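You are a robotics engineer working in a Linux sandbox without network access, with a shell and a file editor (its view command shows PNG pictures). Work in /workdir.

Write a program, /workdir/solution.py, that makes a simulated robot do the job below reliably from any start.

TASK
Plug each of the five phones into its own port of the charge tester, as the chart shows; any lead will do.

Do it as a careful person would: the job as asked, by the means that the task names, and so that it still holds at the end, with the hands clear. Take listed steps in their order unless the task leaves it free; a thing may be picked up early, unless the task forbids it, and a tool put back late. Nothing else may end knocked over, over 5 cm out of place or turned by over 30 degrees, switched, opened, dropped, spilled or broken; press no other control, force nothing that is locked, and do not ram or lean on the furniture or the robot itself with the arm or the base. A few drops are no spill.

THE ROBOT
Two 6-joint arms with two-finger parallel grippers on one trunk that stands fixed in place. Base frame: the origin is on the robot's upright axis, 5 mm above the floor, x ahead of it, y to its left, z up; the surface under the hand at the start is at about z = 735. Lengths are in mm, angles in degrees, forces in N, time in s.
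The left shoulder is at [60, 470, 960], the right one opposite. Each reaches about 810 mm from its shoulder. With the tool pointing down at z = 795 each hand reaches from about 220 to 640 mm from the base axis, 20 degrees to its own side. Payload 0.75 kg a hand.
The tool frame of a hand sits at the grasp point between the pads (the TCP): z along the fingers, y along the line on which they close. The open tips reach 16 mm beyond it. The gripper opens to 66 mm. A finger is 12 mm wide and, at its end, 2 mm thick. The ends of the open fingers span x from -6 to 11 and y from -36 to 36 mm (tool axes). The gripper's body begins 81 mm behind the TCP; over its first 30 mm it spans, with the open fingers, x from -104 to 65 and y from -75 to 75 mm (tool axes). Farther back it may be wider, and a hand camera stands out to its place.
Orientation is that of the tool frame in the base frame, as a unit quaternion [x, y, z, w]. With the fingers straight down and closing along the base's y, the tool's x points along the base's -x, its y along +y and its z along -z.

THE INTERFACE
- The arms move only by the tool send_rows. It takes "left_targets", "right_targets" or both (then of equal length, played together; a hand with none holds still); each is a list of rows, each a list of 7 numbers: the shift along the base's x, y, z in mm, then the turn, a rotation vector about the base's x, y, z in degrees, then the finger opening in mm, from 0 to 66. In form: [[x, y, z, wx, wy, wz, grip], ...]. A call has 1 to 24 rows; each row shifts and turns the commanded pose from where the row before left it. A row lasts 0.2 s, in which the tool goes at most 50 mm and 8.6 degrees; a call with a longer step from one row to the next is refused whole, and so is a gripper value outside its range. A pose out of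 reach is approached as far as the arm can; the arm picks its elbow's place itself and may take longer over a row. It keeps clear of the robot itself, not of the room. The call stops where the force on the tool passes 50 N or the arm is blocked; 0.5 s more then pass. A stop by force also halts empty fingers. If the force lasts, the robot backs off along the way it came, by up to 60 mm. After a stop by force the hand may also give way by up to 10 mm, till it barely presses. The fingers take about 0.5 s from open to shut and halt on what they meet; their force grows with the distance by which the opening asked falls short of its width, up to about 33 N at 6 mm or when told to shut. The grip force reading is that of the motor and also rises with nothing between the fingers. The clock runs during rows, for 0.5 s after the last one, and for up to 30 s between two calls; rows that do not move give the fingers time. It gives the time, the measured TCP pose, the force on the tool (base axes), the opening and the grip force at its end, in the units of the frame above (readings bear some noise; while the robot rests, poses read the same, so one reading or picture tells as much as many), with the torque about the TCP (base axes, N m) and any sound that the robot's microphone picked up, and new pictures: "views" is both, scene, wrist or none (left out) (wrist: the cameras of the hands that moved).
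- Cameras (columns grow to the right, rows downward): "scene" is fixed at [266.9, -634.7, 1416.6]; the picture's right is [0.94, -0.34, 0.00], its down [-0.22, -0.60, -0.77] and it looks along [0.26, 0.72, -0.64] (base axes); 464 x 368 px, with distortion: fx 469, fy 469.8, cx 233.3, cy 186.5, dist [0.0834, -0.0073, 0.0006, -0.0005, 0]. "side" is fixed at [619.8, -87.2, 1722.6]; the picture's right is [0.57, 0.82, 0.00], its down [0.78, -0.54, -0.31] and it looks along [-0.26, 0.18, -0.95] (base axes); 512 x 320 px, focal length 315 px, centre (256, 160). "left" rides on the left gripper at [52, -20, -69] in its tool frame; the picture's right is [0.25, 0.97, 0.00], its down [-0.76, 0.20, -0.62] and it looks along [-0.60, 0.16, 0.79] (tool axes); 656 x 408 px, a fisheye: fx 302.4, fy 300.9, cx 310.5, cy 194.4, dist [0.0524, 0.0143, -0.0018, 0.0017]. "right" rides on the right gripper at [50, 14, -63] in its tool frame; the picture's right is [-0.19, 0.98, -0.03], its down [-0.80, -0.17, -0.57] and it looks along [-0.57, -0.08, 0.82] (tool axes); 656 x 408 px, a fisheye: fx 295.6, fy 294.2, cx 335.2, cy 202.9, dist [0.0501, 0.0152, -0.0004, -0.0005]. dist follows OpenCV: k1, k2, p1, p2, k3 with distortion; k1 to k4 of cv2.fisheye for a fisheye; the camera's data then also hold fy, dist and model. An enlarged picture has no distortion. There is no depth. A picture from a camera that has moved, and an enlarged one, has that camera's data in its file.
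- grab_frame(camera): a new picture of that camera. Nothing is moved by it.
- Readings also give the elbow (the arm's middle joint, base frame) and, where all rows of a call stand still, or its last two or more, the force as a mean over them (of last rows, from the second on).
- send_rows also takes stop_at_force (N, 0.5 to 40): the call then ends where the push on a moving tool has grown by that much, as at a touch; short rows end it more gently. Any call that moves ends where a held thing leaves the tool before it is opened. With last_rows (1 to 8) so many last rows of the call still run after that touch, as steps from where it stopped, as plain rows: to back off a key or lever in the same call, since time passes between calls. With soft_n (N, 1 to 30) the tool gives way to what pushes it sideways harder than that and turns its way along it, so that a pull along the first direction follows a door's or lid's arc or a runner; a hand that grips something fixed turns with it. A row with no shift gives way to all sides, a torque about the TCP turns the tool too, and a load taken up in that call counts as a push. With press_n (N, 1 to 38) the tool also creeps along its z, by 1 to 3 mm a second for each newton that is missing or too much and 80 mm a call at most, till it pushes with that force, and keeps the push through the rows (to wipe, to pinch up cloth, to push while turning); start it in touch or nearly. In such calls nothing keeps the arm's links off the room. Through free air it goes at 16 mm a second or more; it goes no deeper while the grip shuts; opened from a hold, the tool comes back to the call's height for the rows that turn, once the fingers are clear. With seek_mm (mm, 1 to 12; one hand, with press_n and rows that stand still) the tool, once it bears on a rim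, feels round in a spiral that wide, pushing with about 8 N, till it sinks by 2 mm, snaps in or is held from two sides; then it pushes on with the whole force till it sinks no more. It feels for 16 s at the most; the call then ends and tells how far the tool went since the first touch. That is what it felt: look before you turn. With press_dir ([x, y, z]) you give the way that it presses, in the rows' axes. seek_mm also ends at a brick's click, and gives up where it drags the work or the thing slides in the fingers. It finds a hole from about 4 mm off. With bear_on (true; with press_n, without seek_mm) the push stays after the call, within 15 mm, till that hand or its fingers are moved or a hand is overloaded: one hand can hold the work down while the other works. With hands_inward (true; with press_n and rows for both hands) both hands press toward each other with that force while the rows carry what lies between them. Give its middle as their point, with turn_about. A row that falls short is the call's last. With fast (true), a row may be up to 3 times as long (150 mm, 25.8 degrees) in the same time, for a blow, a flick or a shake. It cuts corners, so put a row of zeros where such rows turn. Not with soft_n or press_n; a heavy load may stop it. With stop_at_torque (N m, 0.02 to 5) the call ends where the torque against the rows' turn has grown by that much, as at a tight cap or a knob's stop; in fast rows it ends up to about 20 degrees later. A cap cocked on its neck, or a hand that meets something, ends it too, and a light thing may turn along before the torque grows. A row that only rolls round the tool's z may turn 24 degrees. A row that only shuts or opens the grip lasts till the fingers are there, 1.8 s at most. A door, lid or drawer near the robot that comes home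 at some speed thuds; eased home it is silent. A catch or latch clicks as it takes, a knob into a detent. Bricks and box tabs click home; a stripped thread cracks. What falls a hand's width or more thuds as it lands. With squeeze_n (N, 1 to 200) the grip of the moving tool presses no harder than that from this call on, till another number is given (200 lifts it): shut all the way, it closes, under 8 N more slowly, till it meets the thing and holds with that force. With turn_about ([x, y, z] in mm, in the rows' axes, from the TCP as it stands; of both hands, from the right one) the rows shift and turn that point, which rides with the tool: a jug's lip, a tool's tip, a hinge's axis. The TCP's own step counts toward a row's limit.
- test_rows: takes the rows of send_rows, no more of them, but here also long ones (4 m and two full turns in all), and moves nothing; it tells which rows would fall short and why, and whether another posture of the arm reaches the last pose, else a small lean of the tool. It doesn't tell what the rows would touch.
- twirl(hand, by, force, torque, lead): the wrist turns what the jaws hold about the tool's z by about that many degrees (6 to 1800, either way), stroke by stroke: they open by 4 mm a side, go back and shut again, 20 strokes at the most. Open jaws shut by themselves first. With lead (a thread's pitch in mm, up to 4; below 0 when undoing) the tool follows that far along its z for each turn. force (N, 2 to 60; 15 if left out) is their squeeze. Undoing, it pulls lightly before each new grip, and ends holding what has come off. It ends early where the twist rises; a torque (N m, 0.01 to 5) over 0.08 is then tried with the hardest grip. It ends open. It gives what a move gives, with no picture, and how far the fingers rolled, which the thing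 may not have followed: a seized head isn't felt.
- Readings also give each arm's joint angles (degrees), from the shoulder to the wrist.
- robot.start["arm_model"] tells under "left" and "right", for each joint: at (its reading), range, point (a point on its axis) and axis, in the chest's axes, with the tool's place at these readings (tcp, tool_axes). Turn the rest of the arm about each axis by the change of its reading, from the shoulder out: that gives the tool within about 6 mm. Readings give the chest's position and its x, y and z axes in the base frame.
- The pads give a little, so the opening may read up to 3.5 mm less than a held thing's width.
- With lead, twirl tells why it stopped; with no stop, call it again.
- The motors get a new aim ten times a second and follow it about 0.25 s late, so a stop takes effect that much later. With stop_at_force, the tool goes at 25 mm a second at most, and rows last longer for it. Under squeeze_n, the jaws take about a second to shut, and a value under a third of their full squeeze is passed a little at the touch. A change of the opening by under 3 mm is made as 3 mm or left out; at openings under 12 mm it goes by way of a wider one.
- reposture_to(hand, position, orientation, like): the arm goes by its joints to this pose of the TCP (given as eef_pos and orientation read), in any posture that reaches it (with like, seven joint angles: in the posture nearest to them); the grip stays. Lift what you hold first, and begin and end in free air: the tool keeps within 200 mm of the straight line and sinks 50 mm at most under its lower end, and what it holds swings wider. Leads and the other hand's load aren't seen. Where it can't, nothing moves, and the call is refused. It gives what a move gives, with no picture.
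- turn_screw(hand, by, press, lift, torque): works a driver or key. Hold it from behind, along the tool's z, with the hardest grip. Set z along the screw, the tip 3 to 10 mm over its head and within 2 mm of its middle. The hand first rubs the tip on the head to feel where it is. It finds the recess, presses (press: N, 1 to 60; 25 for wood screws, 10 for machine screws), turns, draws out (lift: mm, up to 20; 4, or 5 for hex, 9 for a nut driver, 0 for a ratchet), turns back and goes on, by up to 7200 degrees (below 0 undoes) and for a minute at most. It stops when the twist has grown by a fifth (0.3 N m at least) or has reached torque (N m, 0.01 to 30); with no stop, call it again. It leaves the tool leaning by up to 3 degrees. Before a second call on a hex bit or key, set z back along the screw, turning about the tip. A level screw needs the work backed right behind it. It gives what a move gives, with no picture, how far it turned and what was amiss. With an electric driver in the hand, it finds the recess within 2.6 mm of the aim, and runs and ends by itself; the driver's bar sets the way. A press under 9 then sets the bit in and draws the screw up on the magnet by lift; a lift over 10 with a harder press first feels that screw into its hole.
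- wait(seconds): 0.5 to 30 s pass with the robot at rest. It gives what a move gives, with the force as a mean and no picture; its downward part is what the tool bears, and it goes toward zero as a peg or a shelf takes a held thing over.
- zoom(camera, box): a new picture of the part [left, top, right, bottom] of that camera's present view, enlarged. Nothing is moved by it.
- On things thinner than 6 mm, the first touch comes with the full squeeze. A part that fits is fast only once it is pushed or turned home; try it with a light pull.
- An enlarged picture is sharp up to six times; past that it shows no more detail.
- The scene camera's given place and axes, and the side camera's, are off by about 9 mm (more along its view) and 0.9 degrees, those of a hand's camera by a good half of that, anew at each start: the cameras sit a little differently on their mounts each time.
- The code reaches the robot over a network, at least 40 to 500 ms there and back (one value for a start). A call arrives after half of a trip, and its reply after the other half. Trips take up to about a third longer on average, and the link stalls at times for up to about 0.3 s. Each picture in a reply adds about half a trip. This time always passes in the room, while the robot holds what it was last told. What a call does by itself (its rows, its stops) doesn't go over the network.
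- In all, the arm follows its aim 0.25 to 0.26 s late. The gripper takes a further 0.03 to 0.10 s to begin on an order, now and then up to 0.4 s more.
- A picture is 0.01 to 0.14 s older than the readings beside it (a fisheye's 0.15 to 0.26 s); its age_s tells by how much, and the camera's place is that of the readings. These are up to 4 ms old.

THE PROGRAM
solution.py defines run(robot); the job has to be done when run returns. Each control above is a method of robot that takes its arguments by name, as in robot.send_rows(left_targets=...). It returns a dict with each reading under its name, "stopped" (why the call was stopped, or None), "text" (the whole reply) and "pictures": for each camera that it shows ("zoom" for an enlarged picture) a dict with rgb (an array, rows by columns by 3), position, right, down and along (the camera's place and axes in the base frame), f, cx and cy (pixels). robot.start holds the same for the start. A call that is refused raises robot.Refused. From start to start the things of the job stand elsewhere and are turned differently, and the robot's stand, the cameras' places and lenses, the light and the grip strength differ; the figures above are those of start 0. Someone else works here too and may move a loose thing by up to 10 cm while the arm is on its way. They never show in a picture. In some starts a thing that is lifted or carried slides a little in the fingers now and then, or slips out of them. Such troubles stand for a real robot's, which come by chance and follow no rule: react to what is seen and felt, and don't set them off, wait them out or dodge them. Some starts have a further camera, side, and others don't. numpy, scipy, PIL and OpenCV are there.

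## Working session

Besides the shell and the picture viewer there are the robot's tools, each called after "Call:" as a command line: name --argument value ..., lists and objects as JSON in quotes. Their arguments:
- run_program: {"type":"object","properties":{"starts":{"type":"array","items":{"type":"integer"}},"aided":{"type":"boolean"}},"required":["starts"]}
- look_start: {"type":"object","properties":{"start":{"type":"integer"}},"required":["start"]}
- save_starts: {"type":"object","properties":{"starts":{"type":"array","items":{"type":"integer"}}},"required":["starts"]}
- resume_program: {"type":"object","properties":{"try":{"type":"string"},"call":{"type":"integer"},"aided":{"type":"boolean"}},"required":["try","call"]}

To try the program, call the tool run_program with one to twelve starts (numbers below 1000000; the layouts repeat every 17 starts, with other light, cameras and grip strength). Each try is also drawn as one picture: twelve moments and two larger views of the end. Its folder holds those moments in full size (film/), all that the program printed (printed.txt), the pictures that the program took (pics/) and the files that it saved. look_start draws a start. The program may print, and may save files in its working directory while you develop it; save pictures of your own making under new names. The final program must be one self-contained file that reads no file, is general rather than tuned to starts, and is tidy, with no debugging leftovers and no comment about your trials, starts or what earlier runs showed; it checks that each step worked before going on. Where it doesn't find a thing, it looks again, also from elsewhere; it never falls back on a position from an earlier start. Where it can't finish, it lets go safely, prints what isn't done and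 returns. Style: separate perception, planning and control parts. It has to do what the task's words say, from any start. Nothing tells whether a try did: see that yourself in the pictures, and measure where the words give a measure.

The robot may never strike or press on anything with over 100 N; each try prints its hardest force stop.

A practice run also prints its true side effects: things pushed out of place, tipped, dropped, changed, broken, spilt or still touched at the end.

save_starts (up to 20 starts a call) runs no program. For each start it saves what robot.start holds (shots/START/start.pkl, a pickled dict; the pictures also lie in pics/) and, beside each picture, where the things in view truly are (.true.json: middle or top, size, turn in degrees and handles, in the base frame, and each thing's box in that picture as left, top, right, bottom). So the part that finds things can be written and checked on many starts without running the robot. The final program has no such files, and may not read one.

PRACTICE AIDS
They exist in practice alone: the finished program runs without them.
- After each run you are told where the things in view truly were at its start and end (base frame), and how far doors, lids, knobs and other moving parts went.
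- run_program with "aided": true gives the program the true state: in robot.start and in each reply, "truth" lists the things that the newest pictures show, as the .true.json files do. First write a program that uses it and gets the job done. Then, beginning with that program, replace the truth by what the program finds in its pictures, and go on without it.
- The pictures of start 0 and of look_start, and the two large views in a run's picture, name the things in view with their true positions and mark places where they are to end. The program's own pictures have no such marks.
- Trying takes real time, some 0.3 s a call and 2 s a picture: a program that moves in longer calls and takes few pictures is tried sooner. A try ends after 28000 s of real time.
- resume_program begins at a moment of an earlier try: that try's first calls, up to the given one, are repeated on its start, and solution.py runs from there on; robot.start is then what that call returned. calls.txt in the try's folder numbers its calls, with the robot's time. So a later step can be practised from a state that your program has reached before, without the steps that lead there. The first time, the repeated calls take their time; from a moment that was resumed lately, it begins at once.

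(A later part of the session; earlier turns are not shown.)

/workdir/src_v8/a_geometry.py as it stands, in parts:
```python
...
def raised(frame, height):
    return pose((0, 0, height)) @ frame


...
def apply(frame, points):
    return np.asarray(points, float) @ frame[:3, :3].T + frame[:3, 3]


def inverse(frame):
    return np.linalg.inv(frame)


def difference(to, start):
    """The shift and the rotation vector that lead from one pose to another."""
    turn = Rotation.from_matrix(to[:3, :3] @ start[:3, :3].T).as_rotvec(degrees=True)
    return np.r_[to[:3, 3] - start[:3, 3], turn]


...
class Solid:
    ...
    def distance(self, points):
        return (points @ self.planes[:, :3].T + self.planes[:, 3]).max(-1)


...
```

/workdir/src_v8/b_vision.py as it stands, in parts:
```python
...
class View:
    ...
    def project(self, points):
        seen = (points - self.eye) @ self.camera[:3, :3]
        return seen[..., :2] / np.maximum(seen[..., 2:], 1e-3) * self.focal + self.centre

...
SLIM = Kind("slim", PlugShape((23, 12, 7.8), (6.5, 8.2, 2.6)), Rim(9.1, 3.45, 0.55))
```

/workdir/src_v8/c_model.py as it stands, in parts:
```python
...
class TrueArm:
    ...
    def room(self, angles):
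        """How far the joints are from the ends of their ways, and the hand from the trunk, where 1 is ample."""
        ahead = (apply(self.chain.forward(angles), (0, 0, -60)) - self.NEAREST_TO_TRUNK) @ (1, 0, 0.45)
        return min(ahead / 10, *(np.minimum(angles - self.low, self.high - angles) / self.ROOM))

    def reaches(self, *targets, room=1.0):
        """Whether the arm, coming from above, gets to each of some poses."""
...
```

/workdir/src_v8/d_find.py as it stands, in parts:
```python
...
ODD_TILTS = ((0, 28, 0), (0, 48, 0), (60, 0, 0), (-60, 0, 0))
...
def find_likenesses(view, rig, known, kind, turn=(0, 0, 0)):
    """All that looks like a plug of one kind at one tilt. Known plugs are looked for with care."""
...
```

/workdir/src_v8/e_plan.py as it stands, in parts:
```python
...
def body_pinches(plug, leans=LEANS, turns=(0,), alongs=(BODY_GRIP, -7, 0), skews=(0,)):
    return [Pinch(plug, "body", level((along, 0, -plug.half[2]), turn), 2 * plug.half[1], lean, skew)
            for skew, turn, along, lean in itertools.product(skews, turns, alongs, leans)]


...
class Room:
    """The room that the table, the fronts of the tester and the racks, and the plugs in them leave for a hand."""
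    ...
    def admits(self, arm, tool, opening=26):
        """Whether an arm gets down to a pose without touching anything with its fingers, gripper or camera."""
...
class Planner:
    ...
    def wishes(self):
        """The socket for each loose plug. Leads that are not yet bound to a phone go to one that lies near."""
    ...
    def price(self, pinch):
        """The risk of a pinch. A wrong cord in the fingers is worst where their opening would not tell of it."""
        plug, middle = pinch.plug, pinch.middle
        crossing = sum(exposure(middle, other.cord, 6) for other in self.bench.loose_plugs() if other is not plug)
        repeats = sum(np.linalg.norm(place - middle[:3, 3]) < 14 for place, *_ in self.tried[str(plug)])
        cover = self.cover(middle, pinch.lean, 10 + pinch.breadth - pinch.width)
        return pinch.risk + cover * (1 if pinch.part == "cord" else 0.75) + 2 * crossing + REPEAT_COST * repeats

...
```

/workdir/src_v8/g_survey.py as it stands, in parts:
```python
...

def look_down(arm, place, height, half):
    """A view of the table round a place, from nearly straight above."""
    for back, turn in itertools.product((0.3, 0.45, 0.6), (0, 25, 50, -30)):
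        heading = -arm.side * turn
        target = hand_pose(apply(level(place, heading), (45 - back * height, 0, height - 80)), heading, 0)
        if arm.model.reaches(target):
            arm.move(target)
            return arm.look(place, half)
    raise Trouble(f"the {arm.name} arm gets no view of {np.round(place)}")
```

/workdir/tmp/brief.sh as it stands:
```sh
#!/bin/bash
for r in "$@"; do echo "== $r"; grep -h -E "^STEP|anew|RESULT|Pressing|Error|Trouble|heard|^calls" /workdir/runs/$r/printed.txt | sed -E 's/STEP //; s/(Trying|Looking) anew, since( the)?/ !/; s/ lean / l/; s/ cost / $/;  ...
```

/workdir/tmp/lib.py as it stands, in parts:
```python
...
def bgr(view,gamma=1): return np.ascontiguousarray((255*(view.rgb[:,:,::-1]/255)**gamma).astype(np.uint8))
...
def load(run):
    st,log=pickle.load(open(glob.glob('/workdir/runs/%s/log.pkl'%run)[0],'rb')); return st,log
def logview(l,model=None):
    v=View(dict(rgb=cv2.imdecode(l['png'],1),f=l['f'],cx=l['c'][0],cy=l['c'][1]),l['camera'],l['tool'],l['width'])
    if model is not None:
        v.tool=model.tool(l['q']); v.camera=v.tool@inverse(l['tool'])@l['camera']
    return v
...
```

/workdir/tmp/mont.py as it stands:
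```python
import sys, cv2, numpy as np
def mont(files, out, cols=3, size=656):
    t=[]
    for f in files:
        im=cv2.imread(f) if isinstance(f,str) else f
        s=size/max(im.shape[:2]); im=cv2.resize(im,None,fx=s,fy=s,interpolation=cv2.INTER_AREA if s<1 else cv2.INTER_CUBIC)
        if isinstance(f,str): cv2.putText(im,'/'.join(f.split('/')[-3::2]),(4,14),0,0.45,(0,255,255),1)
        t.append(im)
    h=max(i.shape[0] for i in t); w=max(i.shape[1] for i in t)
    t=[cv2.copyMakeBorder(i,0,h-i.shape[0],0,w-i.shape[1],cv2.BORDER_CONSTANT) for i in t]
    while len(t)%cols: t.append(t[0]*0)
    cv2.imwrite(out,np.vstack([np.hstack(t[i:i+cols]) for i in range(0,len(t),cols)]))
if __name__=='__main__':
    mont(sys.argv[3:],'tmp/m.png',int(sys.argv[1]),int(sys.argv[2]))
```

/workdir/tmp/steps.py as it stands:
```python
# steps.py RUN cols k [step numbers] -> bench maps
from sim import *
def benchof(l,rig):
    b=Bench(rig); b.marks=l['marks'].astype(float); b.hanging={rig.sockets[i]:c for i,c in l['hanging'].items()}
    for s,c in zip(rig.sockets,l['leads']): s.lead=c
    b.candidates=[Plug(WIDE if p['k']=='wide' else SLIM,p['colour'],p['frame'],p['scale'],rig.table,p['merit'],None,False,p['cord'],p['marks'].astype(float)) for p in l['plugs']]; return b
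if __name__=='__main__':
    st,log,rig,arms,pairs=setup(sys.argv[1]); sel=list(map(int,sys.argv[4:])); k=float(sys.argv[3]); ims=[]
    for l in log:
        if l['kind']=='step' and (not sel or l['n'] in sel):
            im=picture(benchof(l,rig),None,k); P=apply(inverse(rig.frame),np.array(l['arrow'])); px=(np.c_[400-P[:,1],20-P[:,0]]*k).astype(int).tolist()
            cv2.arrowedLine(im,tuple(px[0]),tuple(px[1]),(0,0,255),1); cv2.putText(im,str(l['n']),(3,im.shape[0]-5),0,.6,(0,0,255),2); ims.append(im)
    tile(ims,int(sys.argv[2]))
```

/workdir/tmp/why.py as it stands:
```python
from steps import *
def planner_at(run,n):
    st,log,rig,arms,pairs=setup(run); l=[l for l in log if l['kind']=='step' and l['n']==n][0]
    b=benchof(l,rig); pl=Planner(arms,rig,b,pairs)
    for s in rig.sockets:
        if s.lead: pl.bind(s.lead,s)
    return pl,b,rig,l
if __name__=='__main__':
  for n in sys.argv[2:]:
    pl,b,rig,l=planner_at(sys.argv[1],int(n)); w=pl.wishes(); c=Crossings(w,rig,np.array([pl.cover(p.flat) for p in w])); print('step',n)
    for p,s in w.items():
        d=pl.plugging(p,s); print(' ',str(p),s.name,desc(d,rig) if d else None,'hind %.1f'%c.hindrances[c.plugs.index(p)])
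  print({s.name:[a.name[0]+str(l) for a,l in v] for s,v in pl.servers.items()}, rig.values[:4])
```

Call:
run_program --starts '[163,164,165,167,168,169,170,171,172,173,174,175]' --aided false

```text
start 163: the program ran to its end; ended at 2697 s after 975 calls; force stops 0; side effects: none; picture: runs/033_start163/film.png
truly, at the start (base frame, mm): white charging lead middle [377.0, 167.0, 749.0]; wide lead plug middle [431.0, 61.0, 750.0], turned -120.0 degrees; slim lead plug middle [456.0, 66.0, 750.0], turned -168.0 degrees; blue charging lead middle [356.0, -30.0, 748.0]; wide lead plug middle [488.0, 6.0, 750.0], turned -97.0 degrees; slim lead plug middle [476.0, -42.0, 749.0], turned -66.0 degrees; black charging lead middle [286.0, -162.0, 748.0]; wide lead plug middle [397.0, -126.0, 750.0], turned -84.0 degrees; slim lead plug middle [415.0, -152.0, 750.0], turned -82.0 degrees; teal charging lead middle [304.0, -220.0, 749.0]; wide lead plug middle [437.0, -204.0, 750.0], turned -95.0 degrees; slim lead plug middle [430.0, -248.0, 749.0], turned -92.0 degrees; purple charging lead middle [317.0, -291.0, 750.0]; wide lead plug middle [432.0, -294.0, 750.0], turned -98.0 degrees; slim lead plug middle [451.0, -314.0, 749.0], turned -73.0 degrees; cased phone middle [525.0, -404.0, 785.0], turned -102.0 degrees
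truly, at the end (base frame, mm): white charging lead middle [437.0, 7.0, 771.0]; wide lead plug middle [490.0, -142.0, 788.0], turned -103.0 degrees; slim lead plug middle [550.0, 117.0, 785.0], turned -101.0 degrees; blue charging lead middle [405.0, -13.0, 763.0]; wide lead plug middle [496.0, -111.0, 788.0], turned -102.0 degrees; slim lead plug middle [533.0, 39.0, 785.0], turned -102.0 degrees; black charging lead middle [398.0, -143.0, 765.0]; wide lead plug middle [476.0, -207.0, 789.0], turned -100.0 degrees; slim lead plug middle [516.0, -40.0, 785.0], turned -100.0 degrees; teal charging lead middle [331.0, -235.0, 766.0]; wide lead plug middle [470.0, -238.0, 788.0], turned -101.0 degrees; slim lead plug middle [431.0, -265.0, 752.0], turned -127.0 degrees; purple charging lead middle [349.0, -262.0, 766.0]; wide lead plug middle [482.0, -175.0, 788.0], turned -101.0 degrees; slim lead plug middle [445.0, -388.0, 785.0], turned -102.0 degrees; cased phone middle [525.0, -404.0, 785.0], turned -102.0 degrees

start 164: the program ran to its end; ended at 3651 s after 1512 calls; force stops 8, the hardest at 54 N; side effects: none; picture: runs/033_start164/film.png
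truly, at the start (base frame, mm): white charging lead middle [444.0, 77.0, 746.0]; wide lead plug middle [542.0, 90.0, 747.0], turned -66.0 degrees; slim lead plug middle [574.0, 56.0, 747.0], turned -102.0 degrees; blue charging lead middle [362.0, 24.0, 745.0]; wide lead plug middle [468.0, -44.0, 747.0], turned -101.0 degrees; slim lead plug middle [459.0, -58.0, 746.0], turned -113.0 degrees; black charging lead middle [373.0, -105.0, 745.0]; wide lead plug middle [505.0, -112.0, 747.0], turned -103.0 degrees; slim lead plug middle [493.0, -155.0, 746.0], turned -103.0 degrees; teal charging lead middle [367.0, -224.0, 746.0]; wide lead plug middle [474.0, -174.0, 747.0], turned -61.0 degrees; slim lead plug middle [507.0, -239.0, 746.0], turned -89.0 degrees; purple charging lead middle [419.0, -290.0, 745.0]; wide lead plug middle [526.0, -359.0, 747.0], turned -142.0 degrees; slim lead plug middle [470.0, -410.0, 746.0], turned -178.0 degrees; cased phone middle [592.0, -422.0, 782.0], turned -102.0 degrees
truly, at the end (base frame, mm): white charging lead middle [498.0, -18.0, 766.0]; wide lead plug middle [560.0, -162.0, 783.0], turned -103.0 degrees; slim lead plug middle [616.0, 98.0, 782.0], turned -95.0 degrees; blue charging lead middle [475.0, -27.0, 758.0]; wide lead plug middle [566.0, -132.0, 783.0], turned -104.0 degrees; slim lead plug middle [584.0, 24.0, 781.0], turned -101.0 degrees; black charging lead middle [459.0, -117.0, 762.0]; wide lead plug middle [548.0, -223.0, 783.0], turned -104.0 degrees; slim lead plug middle [583.0, -58.0, 782.0], turned -99.0 degrees; teal charging lead middle [414.0, -259.0, 762.0]; wide lead plug middle [542.0, -254.0, 783.0], turned -101.0 degrees; slim lead plug middle [529.0, -327.0, 782.0], turned -102.0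 degrees; purple charging lead middle [419.0, -279.0, 760.0]; wide lead plug middle [554.0, -193.0, 783.0], turned -102.0 degrees; slim lead plug middle [512.0, -405.0, 782.0], turned -103.0 degrees; cased phone middle [592.0, -422.0, 782.0], turned -102.0 degrees

start 165: the program ran to its end; ended at 1518 s after 642 calls; force stops 0; side effects: none; picture: runs/033_start165/film.png
truly, at the start (base frame, mm): white charging lead middle [286.0, 121.0, 743.0]; wide lead plug middle [415.0, 152.0, 745.0], turned -75.0 degrees; slim lead plug middle [401.0, 107.0, 745.0], turned -91.0 degrees; blue charging lead middle [373.0, 14.0, 743.0]; wide lead plug middle [510.0, 46.0, 745.0], turned -62.0 degrees; slim lead plug middle [483.0, -38.0, 745.0], turned -99.0 degrees; black charging lead middle [359.0, -61.0, 743.0]; wide lead plug middle [464.0, -60.0, 745.0], turned -113.0 degrees; slim lead plug middle [501.0, -113.0, 745.0], turned -103.0 degrees; teal charging lead middle [322.0, -150.0, 743.0]; wide lead plug middle [457.0, -181.0, 745.0], turned -106.0 degrees; slim lead plug middle [412.0, -238.0, 745.0], turned -113.0 degrees; purple charging lead middle [341.0, -369.0, 743.0]; wide lead plug middle [464.0, -319.0, 745.0], turned -59.0 degrees; slim lead plug middle [466.0, -397.0, 745.0], turned -80.0 degrees; cased phone middle [608.0, 82.0, 782.0], turned -93.0 degrees
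truly, at the end (base frame, mm): white charging lead middle [439.0, 45.0, 766.0]; wide lead plug middle [516.0, -103.0, 781.0], turned -94.0 degrees; slim lead plug middle [526.0, 168.0, 782.0], turned -89.0 degrees; blue charging lead middle [409.0, 14.0, 762.0]; wide lead plug middle [518.0, -73.0, 781.0], turned -92.0 degrees; slim lead plug middle [523.0, 86.0, 782.0], turned -93.0 degrees; black charging lead middle [407.0, -72.0, 759.0]; wide lead plug middle [512.0, -163.0, 781.0], turned -95.0 degrees; slim lead plug middle [518.0, 2.0, 782.0], turned -92.0 degrees; teal charging lead middle [382.0, -233.0, 758.0]; wide lead plug middle [511.0, -195.0, 781.0], turned -92.0 degrees; slim lead plug middle [505.0, -268.0, 782.0], turned -93.0 degrees; purple charging lead middle [392.0, -236.0, 761.0]; wide lead plug middle [515.0, -134.0, 781.0], turned -92.0 degrees; slim lead plug middle [501.0, -351.0, 782.0], turned -93.0 degrees; cased phone middle [587.0, -355.0, 782.0], turned -93.0 degrees

start 167: the program ran to its end; ended at 1660 s after 661 calls; force stops 0; side effects: none; picture: runs/033_start167/film.png
truly, at the start (base frame, mm): white charging lead middle [406.0, 167.0, 751.0]; wide lead plug middle [520.0, 239.0, 753.0], turned -64.0 degrees; slim lead plug middle [538.0, 147.0, 753.0], turned -103.0 degrees; blue charging lead middle [301.0, 104.0, 751.0]; wide lead plug middle [438.0, 66.0, 753.0], turned -128.0 degrees; slim lead plug middle [403.0, 74.0, 753.0], turned -93.0 degrees; black charging lead middle [345.0, -38.0, 756.0]; wide lead plug middle [455.0, 20.0, 754.0], turned -36.0 degrees; slim lead plug middle [465.0, -35.0, 755.0], turned -111.0 degrees; teal charging lead middle [361.0, -48.0, 753.0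]; wide lead plug middle [435.0, -98.0, 754.0], turned -139.0 degrees; slim lead plug middle [461.0, -172.0, 753.0], turned -138.0 degrees; purple charging lead middle [325.0, -315.0, 751.0]; wide lead plug middle [415.0, -250.0, 753.0], turned -83.0 degrees; slim lead plug middle [447.0, -252.0, 753.0], turned -65.0 degrees; cased phone middle [618.0, 55.0, 789.0], turned -96.0 degrees
truly, at the end (base frame, mm): white charging lead middle [453.0, 102.0, 772.0]; wide lead plug middle [524.0, -43.0, 788.0], turned -97.0 degrees; slim lead plug middle [552.0, 226.0, 789.0], turned -95.0 degrees; blue charging lead middle [426.0, 75.0, 766.0]; wide lead plug middle [529.0, -13.0, 788.0], turned -98.0 degrees; slim lead plug middle [544.0, 145.0, 789.0], turned -96.0 degrees; black charging lead middle [429.0, 0.0, 766.0]; wide lead plug middle [519.0, -103.0, 788.0], turned -96.0 degrees; slim lead plug middle [535.0, 64.0, 789.0], turned -96.0 degrees; teal charging lead middle [388.0, -154.0, 766.0]; wide lead plug middle [516.0, -132.0, 788.0], turned -96.0 degrees; slim lead plug middle [506.0, -208.0, 789.0], turned -96.0 degrees; purple charging lead middle [395.0, -167.0, 768.0]; wide lead plug middle [522.0, -73.0, 788.0], turned -95.0 degrees; slim lead plug middle [497.0, -289.0, 789.0], turned -97.0 degrees; screenless phone middle [498.0, -501.0, 765.0], turned -127.0 degrees

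start 168: the program ran to its end; ended at 1465 s after 619 calls; force stops 0; side effects: none; picture: runs/033_start168/film.png
truly, at the start (base frame, mm): white charging lead middle [351.0, 360.0, 732.0]; wide lead plug middle [477.0, 421.0, 735.0], turned -87.0 degrees; slim lead plug middle [474.0, 350.0, 734.0], turned -50.0 degrees; blue charging lead middle [355.0, 177.0, 734.0]; wide lead plug middle [457.0, 255.0, 736.0], turned -19.0 degrees; slim lead plug middle [437.0, 241.0, 734.0], turned 6.0 degrees; black charging lead middle [346.0, 118.0, 734.0]; wide lead plug middle [454.0, 171.0, 735.0], turned -30.0 degrees; slim lead plug middle [469.0, 139.0, 734.0], turned -63.0 degrees; teal charging lead middle [298.0, 81.0, 734.0]; wide lead plug middle [433.0, 89.0, 735.0], turned -95.0 degrees; slim lead plug middle [422.0, 49.0, 735.0], turned -97.0 degrees; purple charging lead middle [379.0, 11.0, 733.0]; wide lead plug middle [509.0, -13.0, 735.0], turned -109.0 degrees; slim lead plug middle [493.0, -55.0, 734.0], turned -109.0 degrees; cased phone middle [623.0, -12.0, 772.0], turned -87.0 degrees
truly, at the end (base frame, mm): white charging lead middle [430.0, 283.0, 753.0]; wide lead plug middle [525.0, 151.0, 774.0], turned -87.0 degrees; slim lead plug middle [514.0, 420.0, 771.0], turned -86.0 degrees; blue charging lead middle [423.0, 233.0, 747.0]; wide lead plug middle [523.0, 184.0, 774.0], turned -87.0 degrees; slim lead plug middle [518.0, 336.0, 772.0], turned -86.0 degrees; black charging lead middle [430.0, 166.0, 750.0]; wide lead plug middle [529.0, 85.0, 774.0], turned -88.0 degrees; slim lead plug middle [524.0, 253.0, 772.0], turned -86.0 degrees; teal charging lead middle [421.0, 61.0, 749.0]; wide lead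 plug middle [531.0, 51.0, 774.0], turned -88.0 degrees; slim lead plug middle [537.0, -17.0, 771.0], turned -87.0 degrees; purple charging lead middle [418.0, 1.0, 750.0]; wide lead plug middle [527.0, 118.0, 774.0], turned -87.0 degrees; slim lead plug middle [543.0, -100.0, 771.0], turned -87.0 degrees; screenless phone middle [564.0, -378.0, 746.0], turned -89.0 degrees

start 169: the program ran to its end; ended at 1160 s after 505 calls; force stops 0; side effects: none; picture: runs/033_start169/film.png
truly, at the start (base frame, mm): white charging lead middle [370.0, 178.0, 747.0]; wide lead plug middle [504.0, 223.0, 748.0], turned -66.0 degrees; slim lead plug middle [483.0, 170.0, 747.0], turned -67.0 degrees; blue charging lead middle [386.0, 113.0, 746.0]; wide lead plug middle [528.0, 118.0, 748.0], turned -97.0 degrees; slim lead plug middle [472.0, 6.0, 747.0], turned -139.0 degrees; black charging lead middle [293.0, 46.0, 745.0]; wide lead plug middle [411.0, -42.0, 748.0], turned -137.0 degrees; slim lead plug middle [344.0, -50.0, 747.0], turned -146.0 degrees; teal charging lead middle [301.0, -123.0, 745.0]; wide lead plug middle [401.0, -109.0, 748.0], turned -119.0 degrees; slim lead plug middle [440.0, -118.0, 747.0], turned -56.0 degrees; purple charging lead middle [282.0, -172.0, 747.0]; wide lead plug middle [421.0, -178.0, 748.0], turned -86.0 degrees; slim lead plug middle [366.0, -271.0, 747.0], turned -138.0 degrees; cased phone middle [589.0, 35.0, 782.0], turned -105.0 degrees
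truly, at the end (base frame, mm): white charging lead middle [432.0, 105.0, 765.0]; wide lead plug middle [481.0, -50.0, 783.0], turned -107.0 degrees; slim lead plug middle [551.0, 208.0, 782.0], turned -104.0 degrees; blue charging lead middle [408.0, 90.0, 759.0]; wide lead plug middle [488.0, -21.0, 783.0], turned -109.0 degrees; slim lead plug middle [531.0, 132.0, 782.0], turned -105.0 degrees; black charging lead middle [386.0, 1.0, 763.0]; wide lead plug middle [466.0, -109.0, 783.0], turned -105.0 degrees; slim lead plug middle [509.0, 56.0, 782.0], turned -105.0 degrees; teal charging lead middle [327.0, -147.0, 760.0]; wide lead plug middle [458.0, -138.0, 783.0], turned -105.0 degrees; slim lead plug middle [440.0, -213.0, 782.0], turned -105.0 degrees; purple charging lead middle [333.0, -157.0, 763.0]; wide lead plug middle [474.0, -80.0, 783.0], turned -105.0 degrees; slim lead plug middle [420.0, -289.0, 782.0], turned -105.0 degrees; cased phone middle [498.0, -309.0, 782.0], turned -105.0 degrees

start 170: the program ran to its end; ended at 1231 s after 576 calls; force stops 0; side effects: none; picture: runs/033_start170/film.png
truly, at the start (base frame, mm): white charging lead middle [319.0, 278.0, 737.0]; wide lead plug middle [456.0, 302.0, 739.0], turned -94.0 degrees; slim lead plug middle [438.0, 236.0, 739.0], turned -87.0 degrees; blue charging lead middle [315.0, 185.0, 737.0]; wide lead plug middle [450.0, 151.0, 739.0], turned -108.0 degrees; slim lead plug middle [420.0, 130.0, 739.0], turned -106.0 degrees; black charging lead middle [287.0, 105.0, 737.0]; wide lead plug middle [417.0, 48.0, 739.0], turned -139.0 degrees; slim lead plug middle [363.0, 27.0, 739.0], turned -78.0 degrees; teal charging lead middle [319.0, -62.0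, 737.0]; wide lead plug middle [412.0, 18.0, 739.0], turned -75.0 degrees; slim lead plug middle [461.0, -52.0, 739.0], turned -90.0 degrees; purple charging lead middle [324.0, -180.0, 737.0]; wide lead plug middle [453.0, -175.0, 739.0], turned -100.0 degrees; slim lead plug middle [453.0, -193.0, 739.0], turned -86.0 degrees; cased phone middle [560.0, 152.0, 775.0], turned -82.0 degrees
truly, at the end (base frame, mm): white charging lead middle [384.0, 158.0, 758.0]; wide lead plug middle [490.0, 35.0, 776.0], turned -83.0 degrees; slim lead plug middle [458.0, 300.0, 775.0], turned -81.0 degrees; blue charging lead middle [367.0, 134.0, 754.0]; wide lead plug middle [486.0, 67.0, 776.0], turned -83.0 degrees; slim lead plug middle [468.0, 221.0, 775.0], turned -82.0 degrees; black charging lead middle [380.0, 49.0, 753.0]; wide lead plug middle [498.0, -28.0, 777.0], turned -84.0 degrees; slim lead plug middle [479.0, 142.0, 775.0], turned -82.0 degrees; teal charging lead middle [385.0, -119.0, 753.0]; wide lead plug middle [503.0, -60.0, 777.0], turned -82.0 degrees; slim lead plug middle [516.0, -131.0, 775.0], turned -82.0 degrees; purple charging lead middle [395.0, -124.0, 756.0]; wide lead plug middle [494.0, 3.0, 776.0], turned -81.0 degrees; slim lead plug middle [526.0, -212.0, 774.0], turned -78.0 degrees; cased phone middle [539.0, 311.0, 775.0], turned -82.0 degrees

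start 171: the program ran to its end; ended at 1240 s after 536 calls; force stops 0; side effects: none; picture: runs/033_start171/film.png
truly, at the start (base frame, mm): white charging lead middle [283.0, 240.0, 745.0]; wide lead plug middle [398.0, 159.0, 747.0], turned -102.0 degrees; slim lead plug middle [330.0, 178.0, 745.0], turned -56.0 degrees; blue charging lead middle [365.0, 111.0, 743.0]; wide lead plug middle [504.0, 149.0, 746.0], turned -87.0 degrees; slim lead plug middle [481.0, 84.0, 745.0], turned -71.0 degrees; black charging lead middle [351.0, -79.0, 745.0]; wide lead plug middle [427.0, 23.0, 746.0], turned -61.0 degrees; slim lead plug middle [488.0, -53.0, 745.0], turned -99.0 degrees; teal charging lead middle [344.0, -146.0, 743.0]; wide lead plug middle [462.0, -86.0, 746.0], turned -73.0 degrees; slim lead plug middle [473.0, -129.0, 745.0], turned -73.0 degrees; purple charging lead middle [368.0, -257.0, 743.0]; wide lead plug middle [480.0, -203.0, 746.0], turned -41.0 degrees; slim lead plug middle [499.0, -249.0, 745.0], turned -79.0 degrees; cased phone middle [590.0, -202.0, 782.0], turned -90.0 degrees
truly, at the end (base frame, mm): white charging lead middle [410.0, 107.0, 762.0]; wide lead plug middle [500.0, -33.0, 785.0], turned -94.0 degrees; slim lead plug middle [504.0, 234.0, 781.0], turned -89.0 degrees; blue charging lead middle [391.0, 77.0, 760.0]; wide lead plug middle [500.0, 0.0, 785.0], turned -94.0 degrees; slim lead plug middle [505.0, 153.0, 781.0], turned -89.0 degrees; black charging lead middle [394.0, -11.0, 761.0]; wide lead plug middle [500.0, -99.0, 784.0], turned -90.0 degrees; slim lead plug middle [505.0, 72.0, 781.0], turned -90.0 degrees; teal charging lead middle [378.0, -181.0, 759.0];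 wide lead plug middle [502.0, -131.0, 784.0], turned -90.0 degrees; slim lead plug middle [506.0, -203.0, 781.0], turned -90.0 degrees; purple charging lead middle [387.0, -176.0, 762.0]; wide lead plug middle [501.0, -67.0, 784.0], turned -89.0 degrees; slim lead plug middle [506.0, -284.0, 781.0], turned -90.0 degrees; screenless phone middle [529.0, -489.0, 759.0], turned -108.0 degrees

start 172: the program ran to its end; ended at 1030 s after 508 calls; force stops 0; side effects: none; picture: runs/033_start172/film.png
truly, at the start (base frame, mm): white charging lead middle [311.0, 281.0, 753.0]; wide lead plug middle [469.0, 312.0, 753.0], turned -70.0 degrees; slim lead plug middle [371.0, 269.0, 753.0], turned -48.0 degrees; blue charging lead middle [337.0, 199.0, 752.0]; wide lead plug middle [461.0, 209.0, 753.0], turned -68.0 degrees; slim lead plug middle [461.0, 147.0, 753.0], turned -120.0 degrees; black charging lead middle [294.0, 34.0, 752.0]; wide lead plug middle [402.0, 110.0, 753.0], turned -65.0 degrees; slim lead plug middle [419.0, 70.0, 753.0], turned -70.0 degrees; teal charging lead middle [297.0, 43.0, 752.0]; wide lead plug middle [423.0, 1.0, 753.0], turned -114.0 degrees; slim lead plug middle [400.0, -37.0, 753.0], turned -114.0 degrees; purple charging lead middle [342.0, -70.0, 751.0]; wide lead plug middle [479.0, -90.0, 753.0], turned -110.0 degrees; slim lead plug middle [409.0, -189.0, 753.0], turned -154.0 degrees; cased phone middle [582.0, 162.0, 789.0], turned -94.0 degrees
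truly, at the end (base frame, mm): white charging lead middle [411.0, 204.0, 772.0]; wide lead plug middle [488.0, 64.0, 792.0], turned -94.0 degrees; slim lead plug middle [510.0, 330.0, 789.0], turned -91.0 degrees; blue charging lead middle [390.0, 188.0, 766.0]; wide lead plug middle [490.0, 97.0, 792.0], turned -96.0 degrees; slim lead plug middle [504.0, 249.0, 789.0], turned -92.0 degrees; black charging lead middle [409.0, 54.0, 772.0]; wide lead plug middle [483.0, -2.0, 792.0], turned -94.0 degrees; slim lead plug middle [499.0, 167.0, 789.0], turned -93.0 degrees; teal charging lead middle [355.0, -56.0, 766.0]; wide lead plug middle [481.0, -34.0, 792.0], turned -94.0 degrees; slim lead plug middle [480.0, -104.0, 789.0], turned -95.0 degrees; purple charging lead middle [364.0, -73.0, 769.0]; wide lead plug middle [485.0, 31.0, 792.0], turned -92.0 degrees; slim lead plug middle [476.0, -186.0, 789.0], turned -94.0 degrees; screenless phone middle [476.0, -421.0, 765.0], turned -113.0 degrees

start 173: the program ran to its end; ended at 1327 s after 532 calls; force stops 0; side effects: none; picture: runs/033_start173/film.png
truly, at the start (base frame, mm): white charging lead middle [405.0, 240.0, 737.0]; wide lead plug middle [508.0, 362.0, 739.0], turned -40.0 degrees; slim lead plug middle [499.0, 267.0, 738.0], turned -33.0 degrees; blue charging lead middle [360.0, 130.0, 738.0]; wide lead plug middle [496.0, 120.0, 739.0], turned -89.0 degrees; slim lead plug middle [476.0, 143.0, 738.0], turned -101.0 degrees; black charging lead middle [299.0, 28.0, 740.0]; wide lead plug middle [416.0, 71.0, 739.0], turned -99.0 degrees; slim lead plug middle [424.0, 26.0, 739.0], turned -109.0 degrees; teal charging lead middle [275.0, -38.0, 738.0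]; wide lead plug middle [429.0, -7.0, 739.0], turned -91.0 degrees; slim lead plug middle [364.0, -115.0, 738.0], turned -69.0 degrees; purple charging lead middle [385.0, -201.0, 737.0]; wide lead plug middle [488.0, -124.0, 739.0], turned -61.0 degrees; slim lead plug middle [511.0, -200.0, 738.0], turned -125.0 degrees; cased phone middle [586.0, -126.0, 774.0], turned -90.0 degrees
truly, at the end (base frame, mm): white charging lead middle [409.0, 179.0, 756.0]; wide lead plug middle [495.0, 45.0, 779.0], turned -90.0 degrees; slim lead plug middle [505.0, 308.0, 773.0], turned -85.0 degrees; blue charging lead middle [391.0, 160.0, 749.0]; wide lead plug middle [494.0, 79.0, 779.0], turned -90.0 degrees; slim lead plug middle [505.0, 231.0, 774.0], turned -90.0 degrees; black charging lead middle [396.0, 64.0, 756.0]; wide lead plug middle [494.0, -22.0, 779.0], turned -93.0 degrees; slim lead plug middle [505.0, 151.0, 773.0], turned -88.0 degrees; teal charging lead middle [375.0, -101.0, 752.0]; wide lead plug middle [495.0, -57.0, 779.0], turned -90.0 degrees; slim lead plug middle [505.0, -126.0, 774.0], turned -90.0 degrees; purple charging lead middle [383.0, -106.0, 754.0]; wide lead plug middle [495.0, 11.0, 779.0], turned -90.0 degrees; slim lead plug middle [504.0, -204.0, 773.0], turned -92.0 degrees; screenless phone middle [495.0, -499.0, 751.0], turned -94.0 degrees

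start 174: the program ran to its end; ended at 1326 s after 629 calls; force stops 0; side effects: none; picture: runs/033_start174/film.png
truly, at the start (base frame, mm): white charging lead middle [345.0, 207.0, 744.0]; wide lead plug middle [485.0, 210.0, 746.0], turned -81.0 degrees; slim lead plug middle [459.0, 220.0, 745.0], turned -86.0 degrees; blue charging lead middle [276.0, 96.0, 743.0]; wide lead plug middle [359.0, 158.0, 746.0], turned -85.0 degrees; slim lead plug middle [396.0, 173.0, 745.0], turned -35.0 degrees; black charging lead middle [313.0, -8.0, 747.0]; wide lead plug middle [443.0, 24.0, 746.0], turned -66.0 degrees; slim lead plug middle [428.0, 36.0, 745.0], turned -67.0 degrees; teal charging lead middle [319.0, -29.0, 744.0]; wide lead plug middle [450.0, -10.0, 746.0], turned -90.0 degrees; slim lead plug middle [448.0, -54.0, 745.0], turned -90.0 degrees; purple charging lead middle [295.0, -135.0, 743.0]; wide lead plug middle [435.0, -107.0, 746.0], turned -76.0 degrees; slim lead plug middle [408.0, -181.0, 745.0], turned -86.0 degrees; cased phone middle [569.0, -113.0, 782.0], turned -90.0 degrees
truly, at the end (base frame, mm): white charging lead middle [399.0, 192.0, 764.0]; wide lead plug middle [484.0, 55.0, 783.0], turned -91.0 degrees; slim lead plug middle [489.0, 324.0, 782.0], turned -90.0 degrees; blue charging lead middle [472.0, 95.0, 799.0]; wide lead plug middle [485.0, 87.0, 783.0], turned -90.0 degrees; slim lead plug middle [488.0, 241.0, 782.0], turned -89.0 degrees; black charging lead middle [381.0, 65.0, 763.0]; wide lead plug middle [484.0, -9.0, 784.0], turned -91.0 degrees; slim lead plug middle [487.0, 159.0, 782.0], turned -87.0 degrees; teal charging lead middle [370.0, -35.0, 760.0]; wide lead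 plug middle [483.0, -41.0, 783.0], turned -90.0 degrees; slim lead plug middle [485.0, -111.0, 782.0], turned -91.0 degrees; purple charging lead middle [367.0, -87.0, 763.0]; wide lead plug middle [483.0, 22.0, 785.0], turned -86.0 degrees; slim lead plug middle [485.0, -194.0, 782.0], turned -91.0 degrees; screenless phone middle [524.0, -409.0, 759.0], turned -119.0 degrees

start 175: the program ran to its end; ended at 1444 s after 650 calls; force stops 0; side effects: none; picture: runs/033_start175/film.png
truly, at the start (base frame, mm): white charging lead middle [390.0, 349.0, 743.0]; wide lead plug middle [507.0, 273.0, 746.0], turned -131.0 degrees; slim lead plug middle [455.0, 244.0, 745.0], turned -137.0 degrees; blue charging lead middle [296.0, 141.0, 743.0]; wide lead plug middle [424.0, 141.0, 746.0], turned -116.0 degrees; slim lead plug middle [411.0, 75.0, 745.0], turned -80.0 degrees; black charging lead middle [435.0, 99.0, 744.0]; wide lead plug middle [563.0, 181.0, 746.0], turned -72.0 degrees; slim lead plug middle [547.0, 92.0, 745.0], turned -64.0 degrees; teal charging lead middle [301.0, -55.0, 743.0]; wide lead plug middle [396.0, -55.0, 746.0], turned -124.0 degrees; slim lead plug middle [446.0, -72.0, 745.0], turned -96.0 degrees; purple charging lead middle [328.0, -255.0, 743.0]; wide lead plug middle [453.0, -244.0, 746.0], turned -111.0 degrees; slim lead plug middle [449.0, -335.0, 745.0], turned -106.0 degrees; cased phone middle [552.0, -194.0, 781.0], turned -104.0 degrees
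truly, at the end (base frame, mm): white charging lead middle [460.0, 148.0, 764.0]; wide lead plug middle [509.0, -8.0, 783.0], turned -105.0 degrees; slim lead plug middle [580.0, 248.0, 781.0], turned -104.0 degrees; blue charging lead middle [418.0, 72.0, 766.0]; wide lead plug middle [493.0, -70.0, 784.0], turned -109.0 degrees; slim lead plug middle [541.0, 94.0, 781.0], turned -104.0 degrees; black charging lead middle [440.0, 119.0, 760.0]; wide lead plug middle [517.0, 24.0, 784.0], turned -108.0 degrees; slim lead plug middle [560.0, 170.0, 781.0], turned -102.0 degrees; teal charging lead middle [355.0, -124.0, 758.0]; wide lead plug middle [486.0, -103.0, 783.0], turned -104.0 degrees; slim lead plug middle [474.0, -173.0, 780.0], turned -104.0 degrees; purple charging lead middle [364.0, -118.0, 761.0]; wide lead plug middle [502.0, -40.0, 783.0], turned -104.0 degrees; slim lead plug middle [454.0, -251.0, 781.0], turned -105.0 degrees; screenless phone middle [374.0, -507.0, 758.0], turned -104.0 degrees
```

```bash
cd /workdir; for s in 163 164 165 167 168 169 170 171 172 173 174 175; do echo -n "$s: "; grep -h RESULT runs/033_start$s/printed.txt | sed -E 's/(sweeps [0-9]+).*/\1/' | tr '\n' ' '; echo "anew $(grep -c anew runs/033_start$s/printed.txt) press $(grep -c Pressing runs/033_start$s/printed.txt) parting $(grep -c PARTING runs/033_start$s/printed.txt) pop $(grep -c 'heard: pop' runs/033_start$s/printed.txt)"; done; W=100 tmp/brief.sh 033_start163
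```

```text
163: RESULT empty ['the phone for port 5'] steps 19 sweeps 12 anew 6 press 1 parting 6 pop 0
164: RESULT empty ['the phone for port 1'] steps 46 sweeps 2 anew 6 press 31 parting 0 pop 1
165: RESULT empty [] steps 20 sweeps 1 anew 2 press 2 parting 0 pop 0
167: RESULT empty [] steps 24 sweeps 2 anew 3 press 1 parting 1 pop 0
168: RESULT empty [] steps 22 sweeps 1 anew 3 press 0 parting 3 pop 0
169: RESULT empty [] steps 16 sweeps 1 anew 0 press 0 parting 0 pop 0
170: RESULT empty [] steps 20 sweeps 1 anew 0 press 0 parting 1 pop 0
171: RESULT empty [] steps 18 sweeps 1 anew 0 press 0 parting 0 pop 0
172: RESULT empty [] steps 18 sweeps 1 anew 0 press 0 parting 0 pop 0
173: RESULT empty [] steps 20 sweeps 1 anew 1 press 0 parting 1 pop 0
174: RESULT empty [] steps 25 sweeps 1 anew 3 press 0 parting 4 pop 0
175: RESULT empty [] steps 24 sweeps 2 anew 0 press 2 parting 0 pop 0
== 033_start163
0 v40 white-s.53 (-86,229,-66) l body@-7 l28 [16.  4.] $2.7>ph2
1 v45 purple-s.42 (-13,-143,28) r body@-7 l16 [ 6. 16.] $3.6>ph3
2 v53 blue-s.56 (-44,128,35) r b l22 $6.2>(-148,236,84)
3 v57 black-s.52 (-83,7,19) r b l28 [14. 16.] $1.0>ph4
 ! black slim plug does not go into ph 4.
4 v67 black-s.46 (-64,-8,-2) r b l34 $1.9>ph4
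5 v79 green-w.56 (-51,-38,6) r b l22 $5.6>(-92,-243,-59)
6 v83 black-w.44 (-53,31,-49) r b l28 $2.1>p4
7 v89 purple-w.63 (-35,-126,12) r b l28 $2.4>p3
8 v95 blue-w.62 (-48,176,13) r b l28 $8.4>p1
9 v101 white-w.55 (-82,194,-41) l b l34 $2.8>(-92,20,-61)
10 v104 white-w.53 (-91,20,-50) r b l28 $1.2>p2
11 v109 blue-s.56 (-137,244,83) l b l28 $0.5>ph1
12 v117 green-w.55 (-94,-227,-70) r b l16 $26.7>p5
13 v125 green-s.32 (-17,-51,-27) r cord@-111 l0 [16.  3.] $40.0>(-70,-18,-27)
 ! fingers closed to 0.0 mm on the green slim plug.
14 v131 green-s.30 (-17,-50,-22) r cord@-129 l12 $31.7>(-57,-28,-22)
 ! fingers closed to 0.0 mm on the green slim plug.
15 v137 green-s.30 (-17,-49,-22) r cord@-129 l25 $24.3>(-52,-6,-22)
 ! fingers closed to 0.0 mm on the green slim plug.
16 v142 green-s.37 (-17,-49,-22) r cord@-104 l38 [16.  3.] $44.4>(-52,-7,-22)
 ! fingers closed to 0.0 mm on the green slim plug.
17 v148 green-s.32 (-17,-49,-19) r cord@-43 l0 [14. 14.] $39.2>(-50,-117,-47)
 P port 4 home.
18 v186 green-s.32! (-43,-100,-24) r cord@-170 l12 $17.5>(-53,-115,-24)
 ! fingers closed to 0.0 mm on the green slim plug.
RESULT empty ['ph 5'] steps 19 sweeps 12
calls 975 real 3509 cpu 1042 sim 2697
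```

```bash
cd /workdir/tmp && python3 steps.py 033_start163 3 0.52 0 2 4 5 8 12
```

```text
(no output)
```

View /workdir/tmp/m.png

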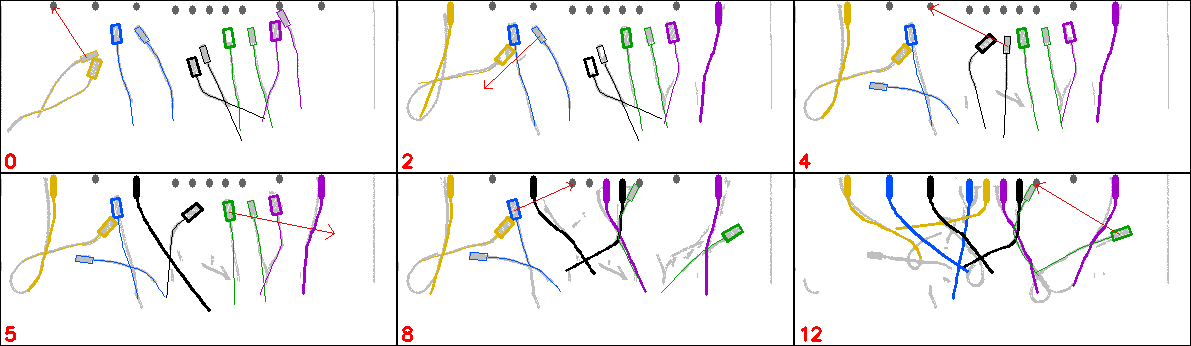

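```bash
cd /workdir && sed -n '/^STEP 17/,$p' runs/033_start163/printed.txt | grep -E "top .*gre" | cut -c1-70 | tr '\n' ';' | sed 's/  top//g'; cd tmp; python3 - <<'EOF'
from lib import *
st,log=load('033_start163')
ims=[]
for l in log:
    if l['kind']=='view' and l['tag']=='look_down' and l['index']>150:
        v=logview(l); p=np.array([431,-265,752.]); d=np.linalg.norm(l['place'][:2]-p[:2])
        if d<75 and len(ims)<8:
            u,w=v.project(p).astype(int); im=bgr(v); c=cv2.getRectSubPix(im,(220,220),(float(u),float(w))); c=cv2.resize(c,(280,280)); cv2.putText(c,str(l['index']),(3,15),0,.5,(0,0,255),1); ims.append(c)
while len(ims)%4: ims.append(ims[0]*0)
cv2.imwrite('m.png',np.vstack([np.hstack(ims[i:i+4]) for i in range(0,len(ims),4)]))
EOF
```

```text
 173 gre-s!:0.29; 179 gre-s!:0.29; 184 gre-s!:0.32; 185 gre-s!:0.29;
```

View /workdir/tmp/m.png

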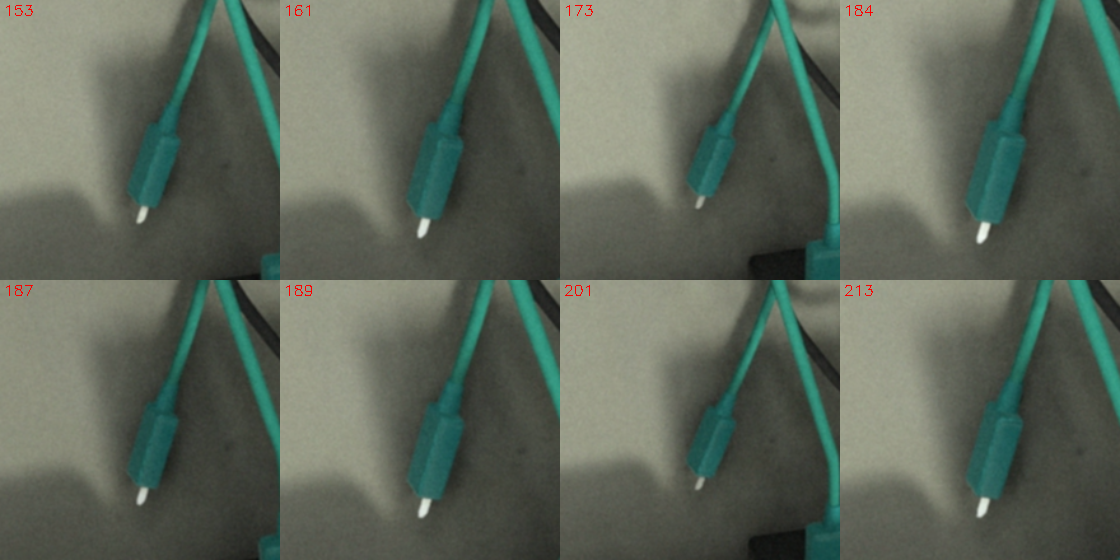

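```bash
cd /workdir/tmp && cat > t81.py <<'EOF'
from why import *
pl,b,rig,l=planner_at('033_start163',18)
p=b.candidates[0]; s=pl.wishes()[p]
print(difference(p.frame,p.flat), Rotation.from_matrix((inverse(p.flat)@p.frame)[:3,:3]).as_rotvec(degrees=True), p.perched, [(a.name[0],l) for a,l in pl.servers[s]])
for pi in body_pinches(p,alongs=[-3]):
    a=pl.arms[1]; t=pi.landing
    print(pi.lean,'price %.1f'%pl.price(pi),'bulge %.0f'%(apply(t,Room.BULGES)[:,2].min()-rig.table),'body %.0f'%Room.BODY.distance(apply(inverse(t),pl.room.points)).min(),'reach',a.model.reaches(raised(t,80),t),pl.room.admits(a,t,pi.opening))
st,log=load('033_start163')
for x in log:
    if x['kind']=='view' and x['index'] in (153,161,173,184,187):
        v=logview(x); out=[]
        for turn in [(0,0,0),*ODD_TILTS]:
            c=[q for q in find_likenesses(v,rig,[],SLIM,turn)]
            near=[q for q in c if np.linalg.norm(q.place-p.place)<12]; far=[q.merit for q in c if q.colour=='green' and np.linalg.norm(q.place-p.place)>12]
            out.append('%s %.2f/%.2f'%(near[0].colour[:2] if near else '-',max([q.merit for q in near]+[0]),max(far+[0])))
        print(x['index'],out)
EOF
python3 t81.py; W=105 ./brief.sh 033_start164 | uniq -c | cut -c5-
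```

```text
[  0.     0.     3.3   60.85 -48.4    2.08] [77.71 -2.58  2.08] True [('r', 28), ('r', 22), ('r', 34), ('r', 16), ('r', 40), ('r', 45), ('r', 10)]
28 price 0.0 bulge 22 body 38 reach False False
22 price 0.0 bulge 26 body 27 reach False False
34 price 0.0 bulge 16 body 49 reach False False
16 price 0.0 bulge 30 body 18 reach False False
40 price 0.0 bulge 10 body 61 reach False False
45 price 0.9 bulge 5 body 71 reach False False
10 price 0.0 bulge 33 body 8 reach False False
153 ['- 0.00/0.00', '- 0.00/0.00', '- 0.00/0.12', '- 0.00/0.00', '- 0.00/0.00']
161 ['gr 0.27/0.00', '- 0.00/0.00', '- 0.00/0.00', '- 0.00/0.00', '- 0.00/0.00']
173 ['- 0.00/0.07', '- 0.00/0.09', '- 0.00/0.04', 'gr 0.32/0.06', '- 0.00/0.06']
184 ['- 0.00/0.05', '- 0.00/0.00', '- 0.00/0.00', '- 0.00/0.00', 'gr 0.23/0.00']
187 ['- 0.00/0.00', '- 0.00/0.00', '- 0.00/0.08', '- 0.00/0.00', '- 0.00/0.00']
  1 == 033_start164
  1 0 v41 purple-s.49 (-49,-229,-76) r b l28 $4.1>ph3
  1 1 v48 purple-w.51 (-4,-169,-38) r cord@-43 l12 $3.0>(-26,-104,-16)
  1    [call 146] ['heard: pop']
  1 5 v58 green-s.63 (-54,-47,2) r b l28 $1.1>ph5
  1 6 v63 purple-s.53 (-23,-213,-32) r b l22 $3.9>ph3
  1 7 v72 green-w.61 (-89,0,50) r b l22 $5.0>(-78,-170,-23)
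  1 8 v76 purple-w.62 (-11,-92,-4) r b l28 $2.0>p3
  1 9 v81 green-w.62 (-51,-172,-11) r b l28 $1.6>p5
  1 10 v90 white-s.41 (-41,248,0) l b l34 $4.9>(-78,321,39)
  1 11 v97 blue-s.55 (-130,113,-12) r cord@-105 l0 [16. 12.] $4.2>(-192,111,-12)
  1 12 v98 blue-s.60 (-197,105,-3) l b l45 $0.9>ph1
  3  P ph 1 home.
  1 13 v109 black-s.54 (-76,25,-1) r b l45 $3.0>ph4
  1 14 v115 black-w.46 (-51,64,-49) r b l28 $3.0>p4 SKEW15
  1 15 v122 white-w.49 (-50,272,10) l b l42 $10.1>(-189,9,-93)
  1 16 v126 white-s.51 (-100,294,50) l b l34 $2.1>ph2
  1 17 v131 white-w.50 (-192,25,-98) r b l28 $2.2>p2
  1 18 v137 blue-w.59 (-63,104,-37) r b l22 [ 4. 16.] $15.1>p1 SKEW26
  1  P ph 4 home.
  2  P ph 1 home.
  1  ! fingers closed to 0.0 mm on the blue slim plug.
  2  P ph 1 home.
  1  ! fingers closed to 0.0 mm on the blue slim plug.
  5  P ph 1 home.
  1  ! left arm cannot reach.
 10  P ph 1 home.
  1  ! fingers closed to 0.0 mm on the blue slim plug.
  3  P ph 1 home.
  1  ! fingers closed to 0.0 mm on the blue slim plug.
  4  P ph 1 home.
  1  ! fingers closed to 0.0 mm on the blue slim plug.
  1  P ph 1 home.
  1 RESULT empty ['ph 1'] steps 46 sweeps 2
  1 calls 1512 real 4092 cpu 523 sim 3650
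```

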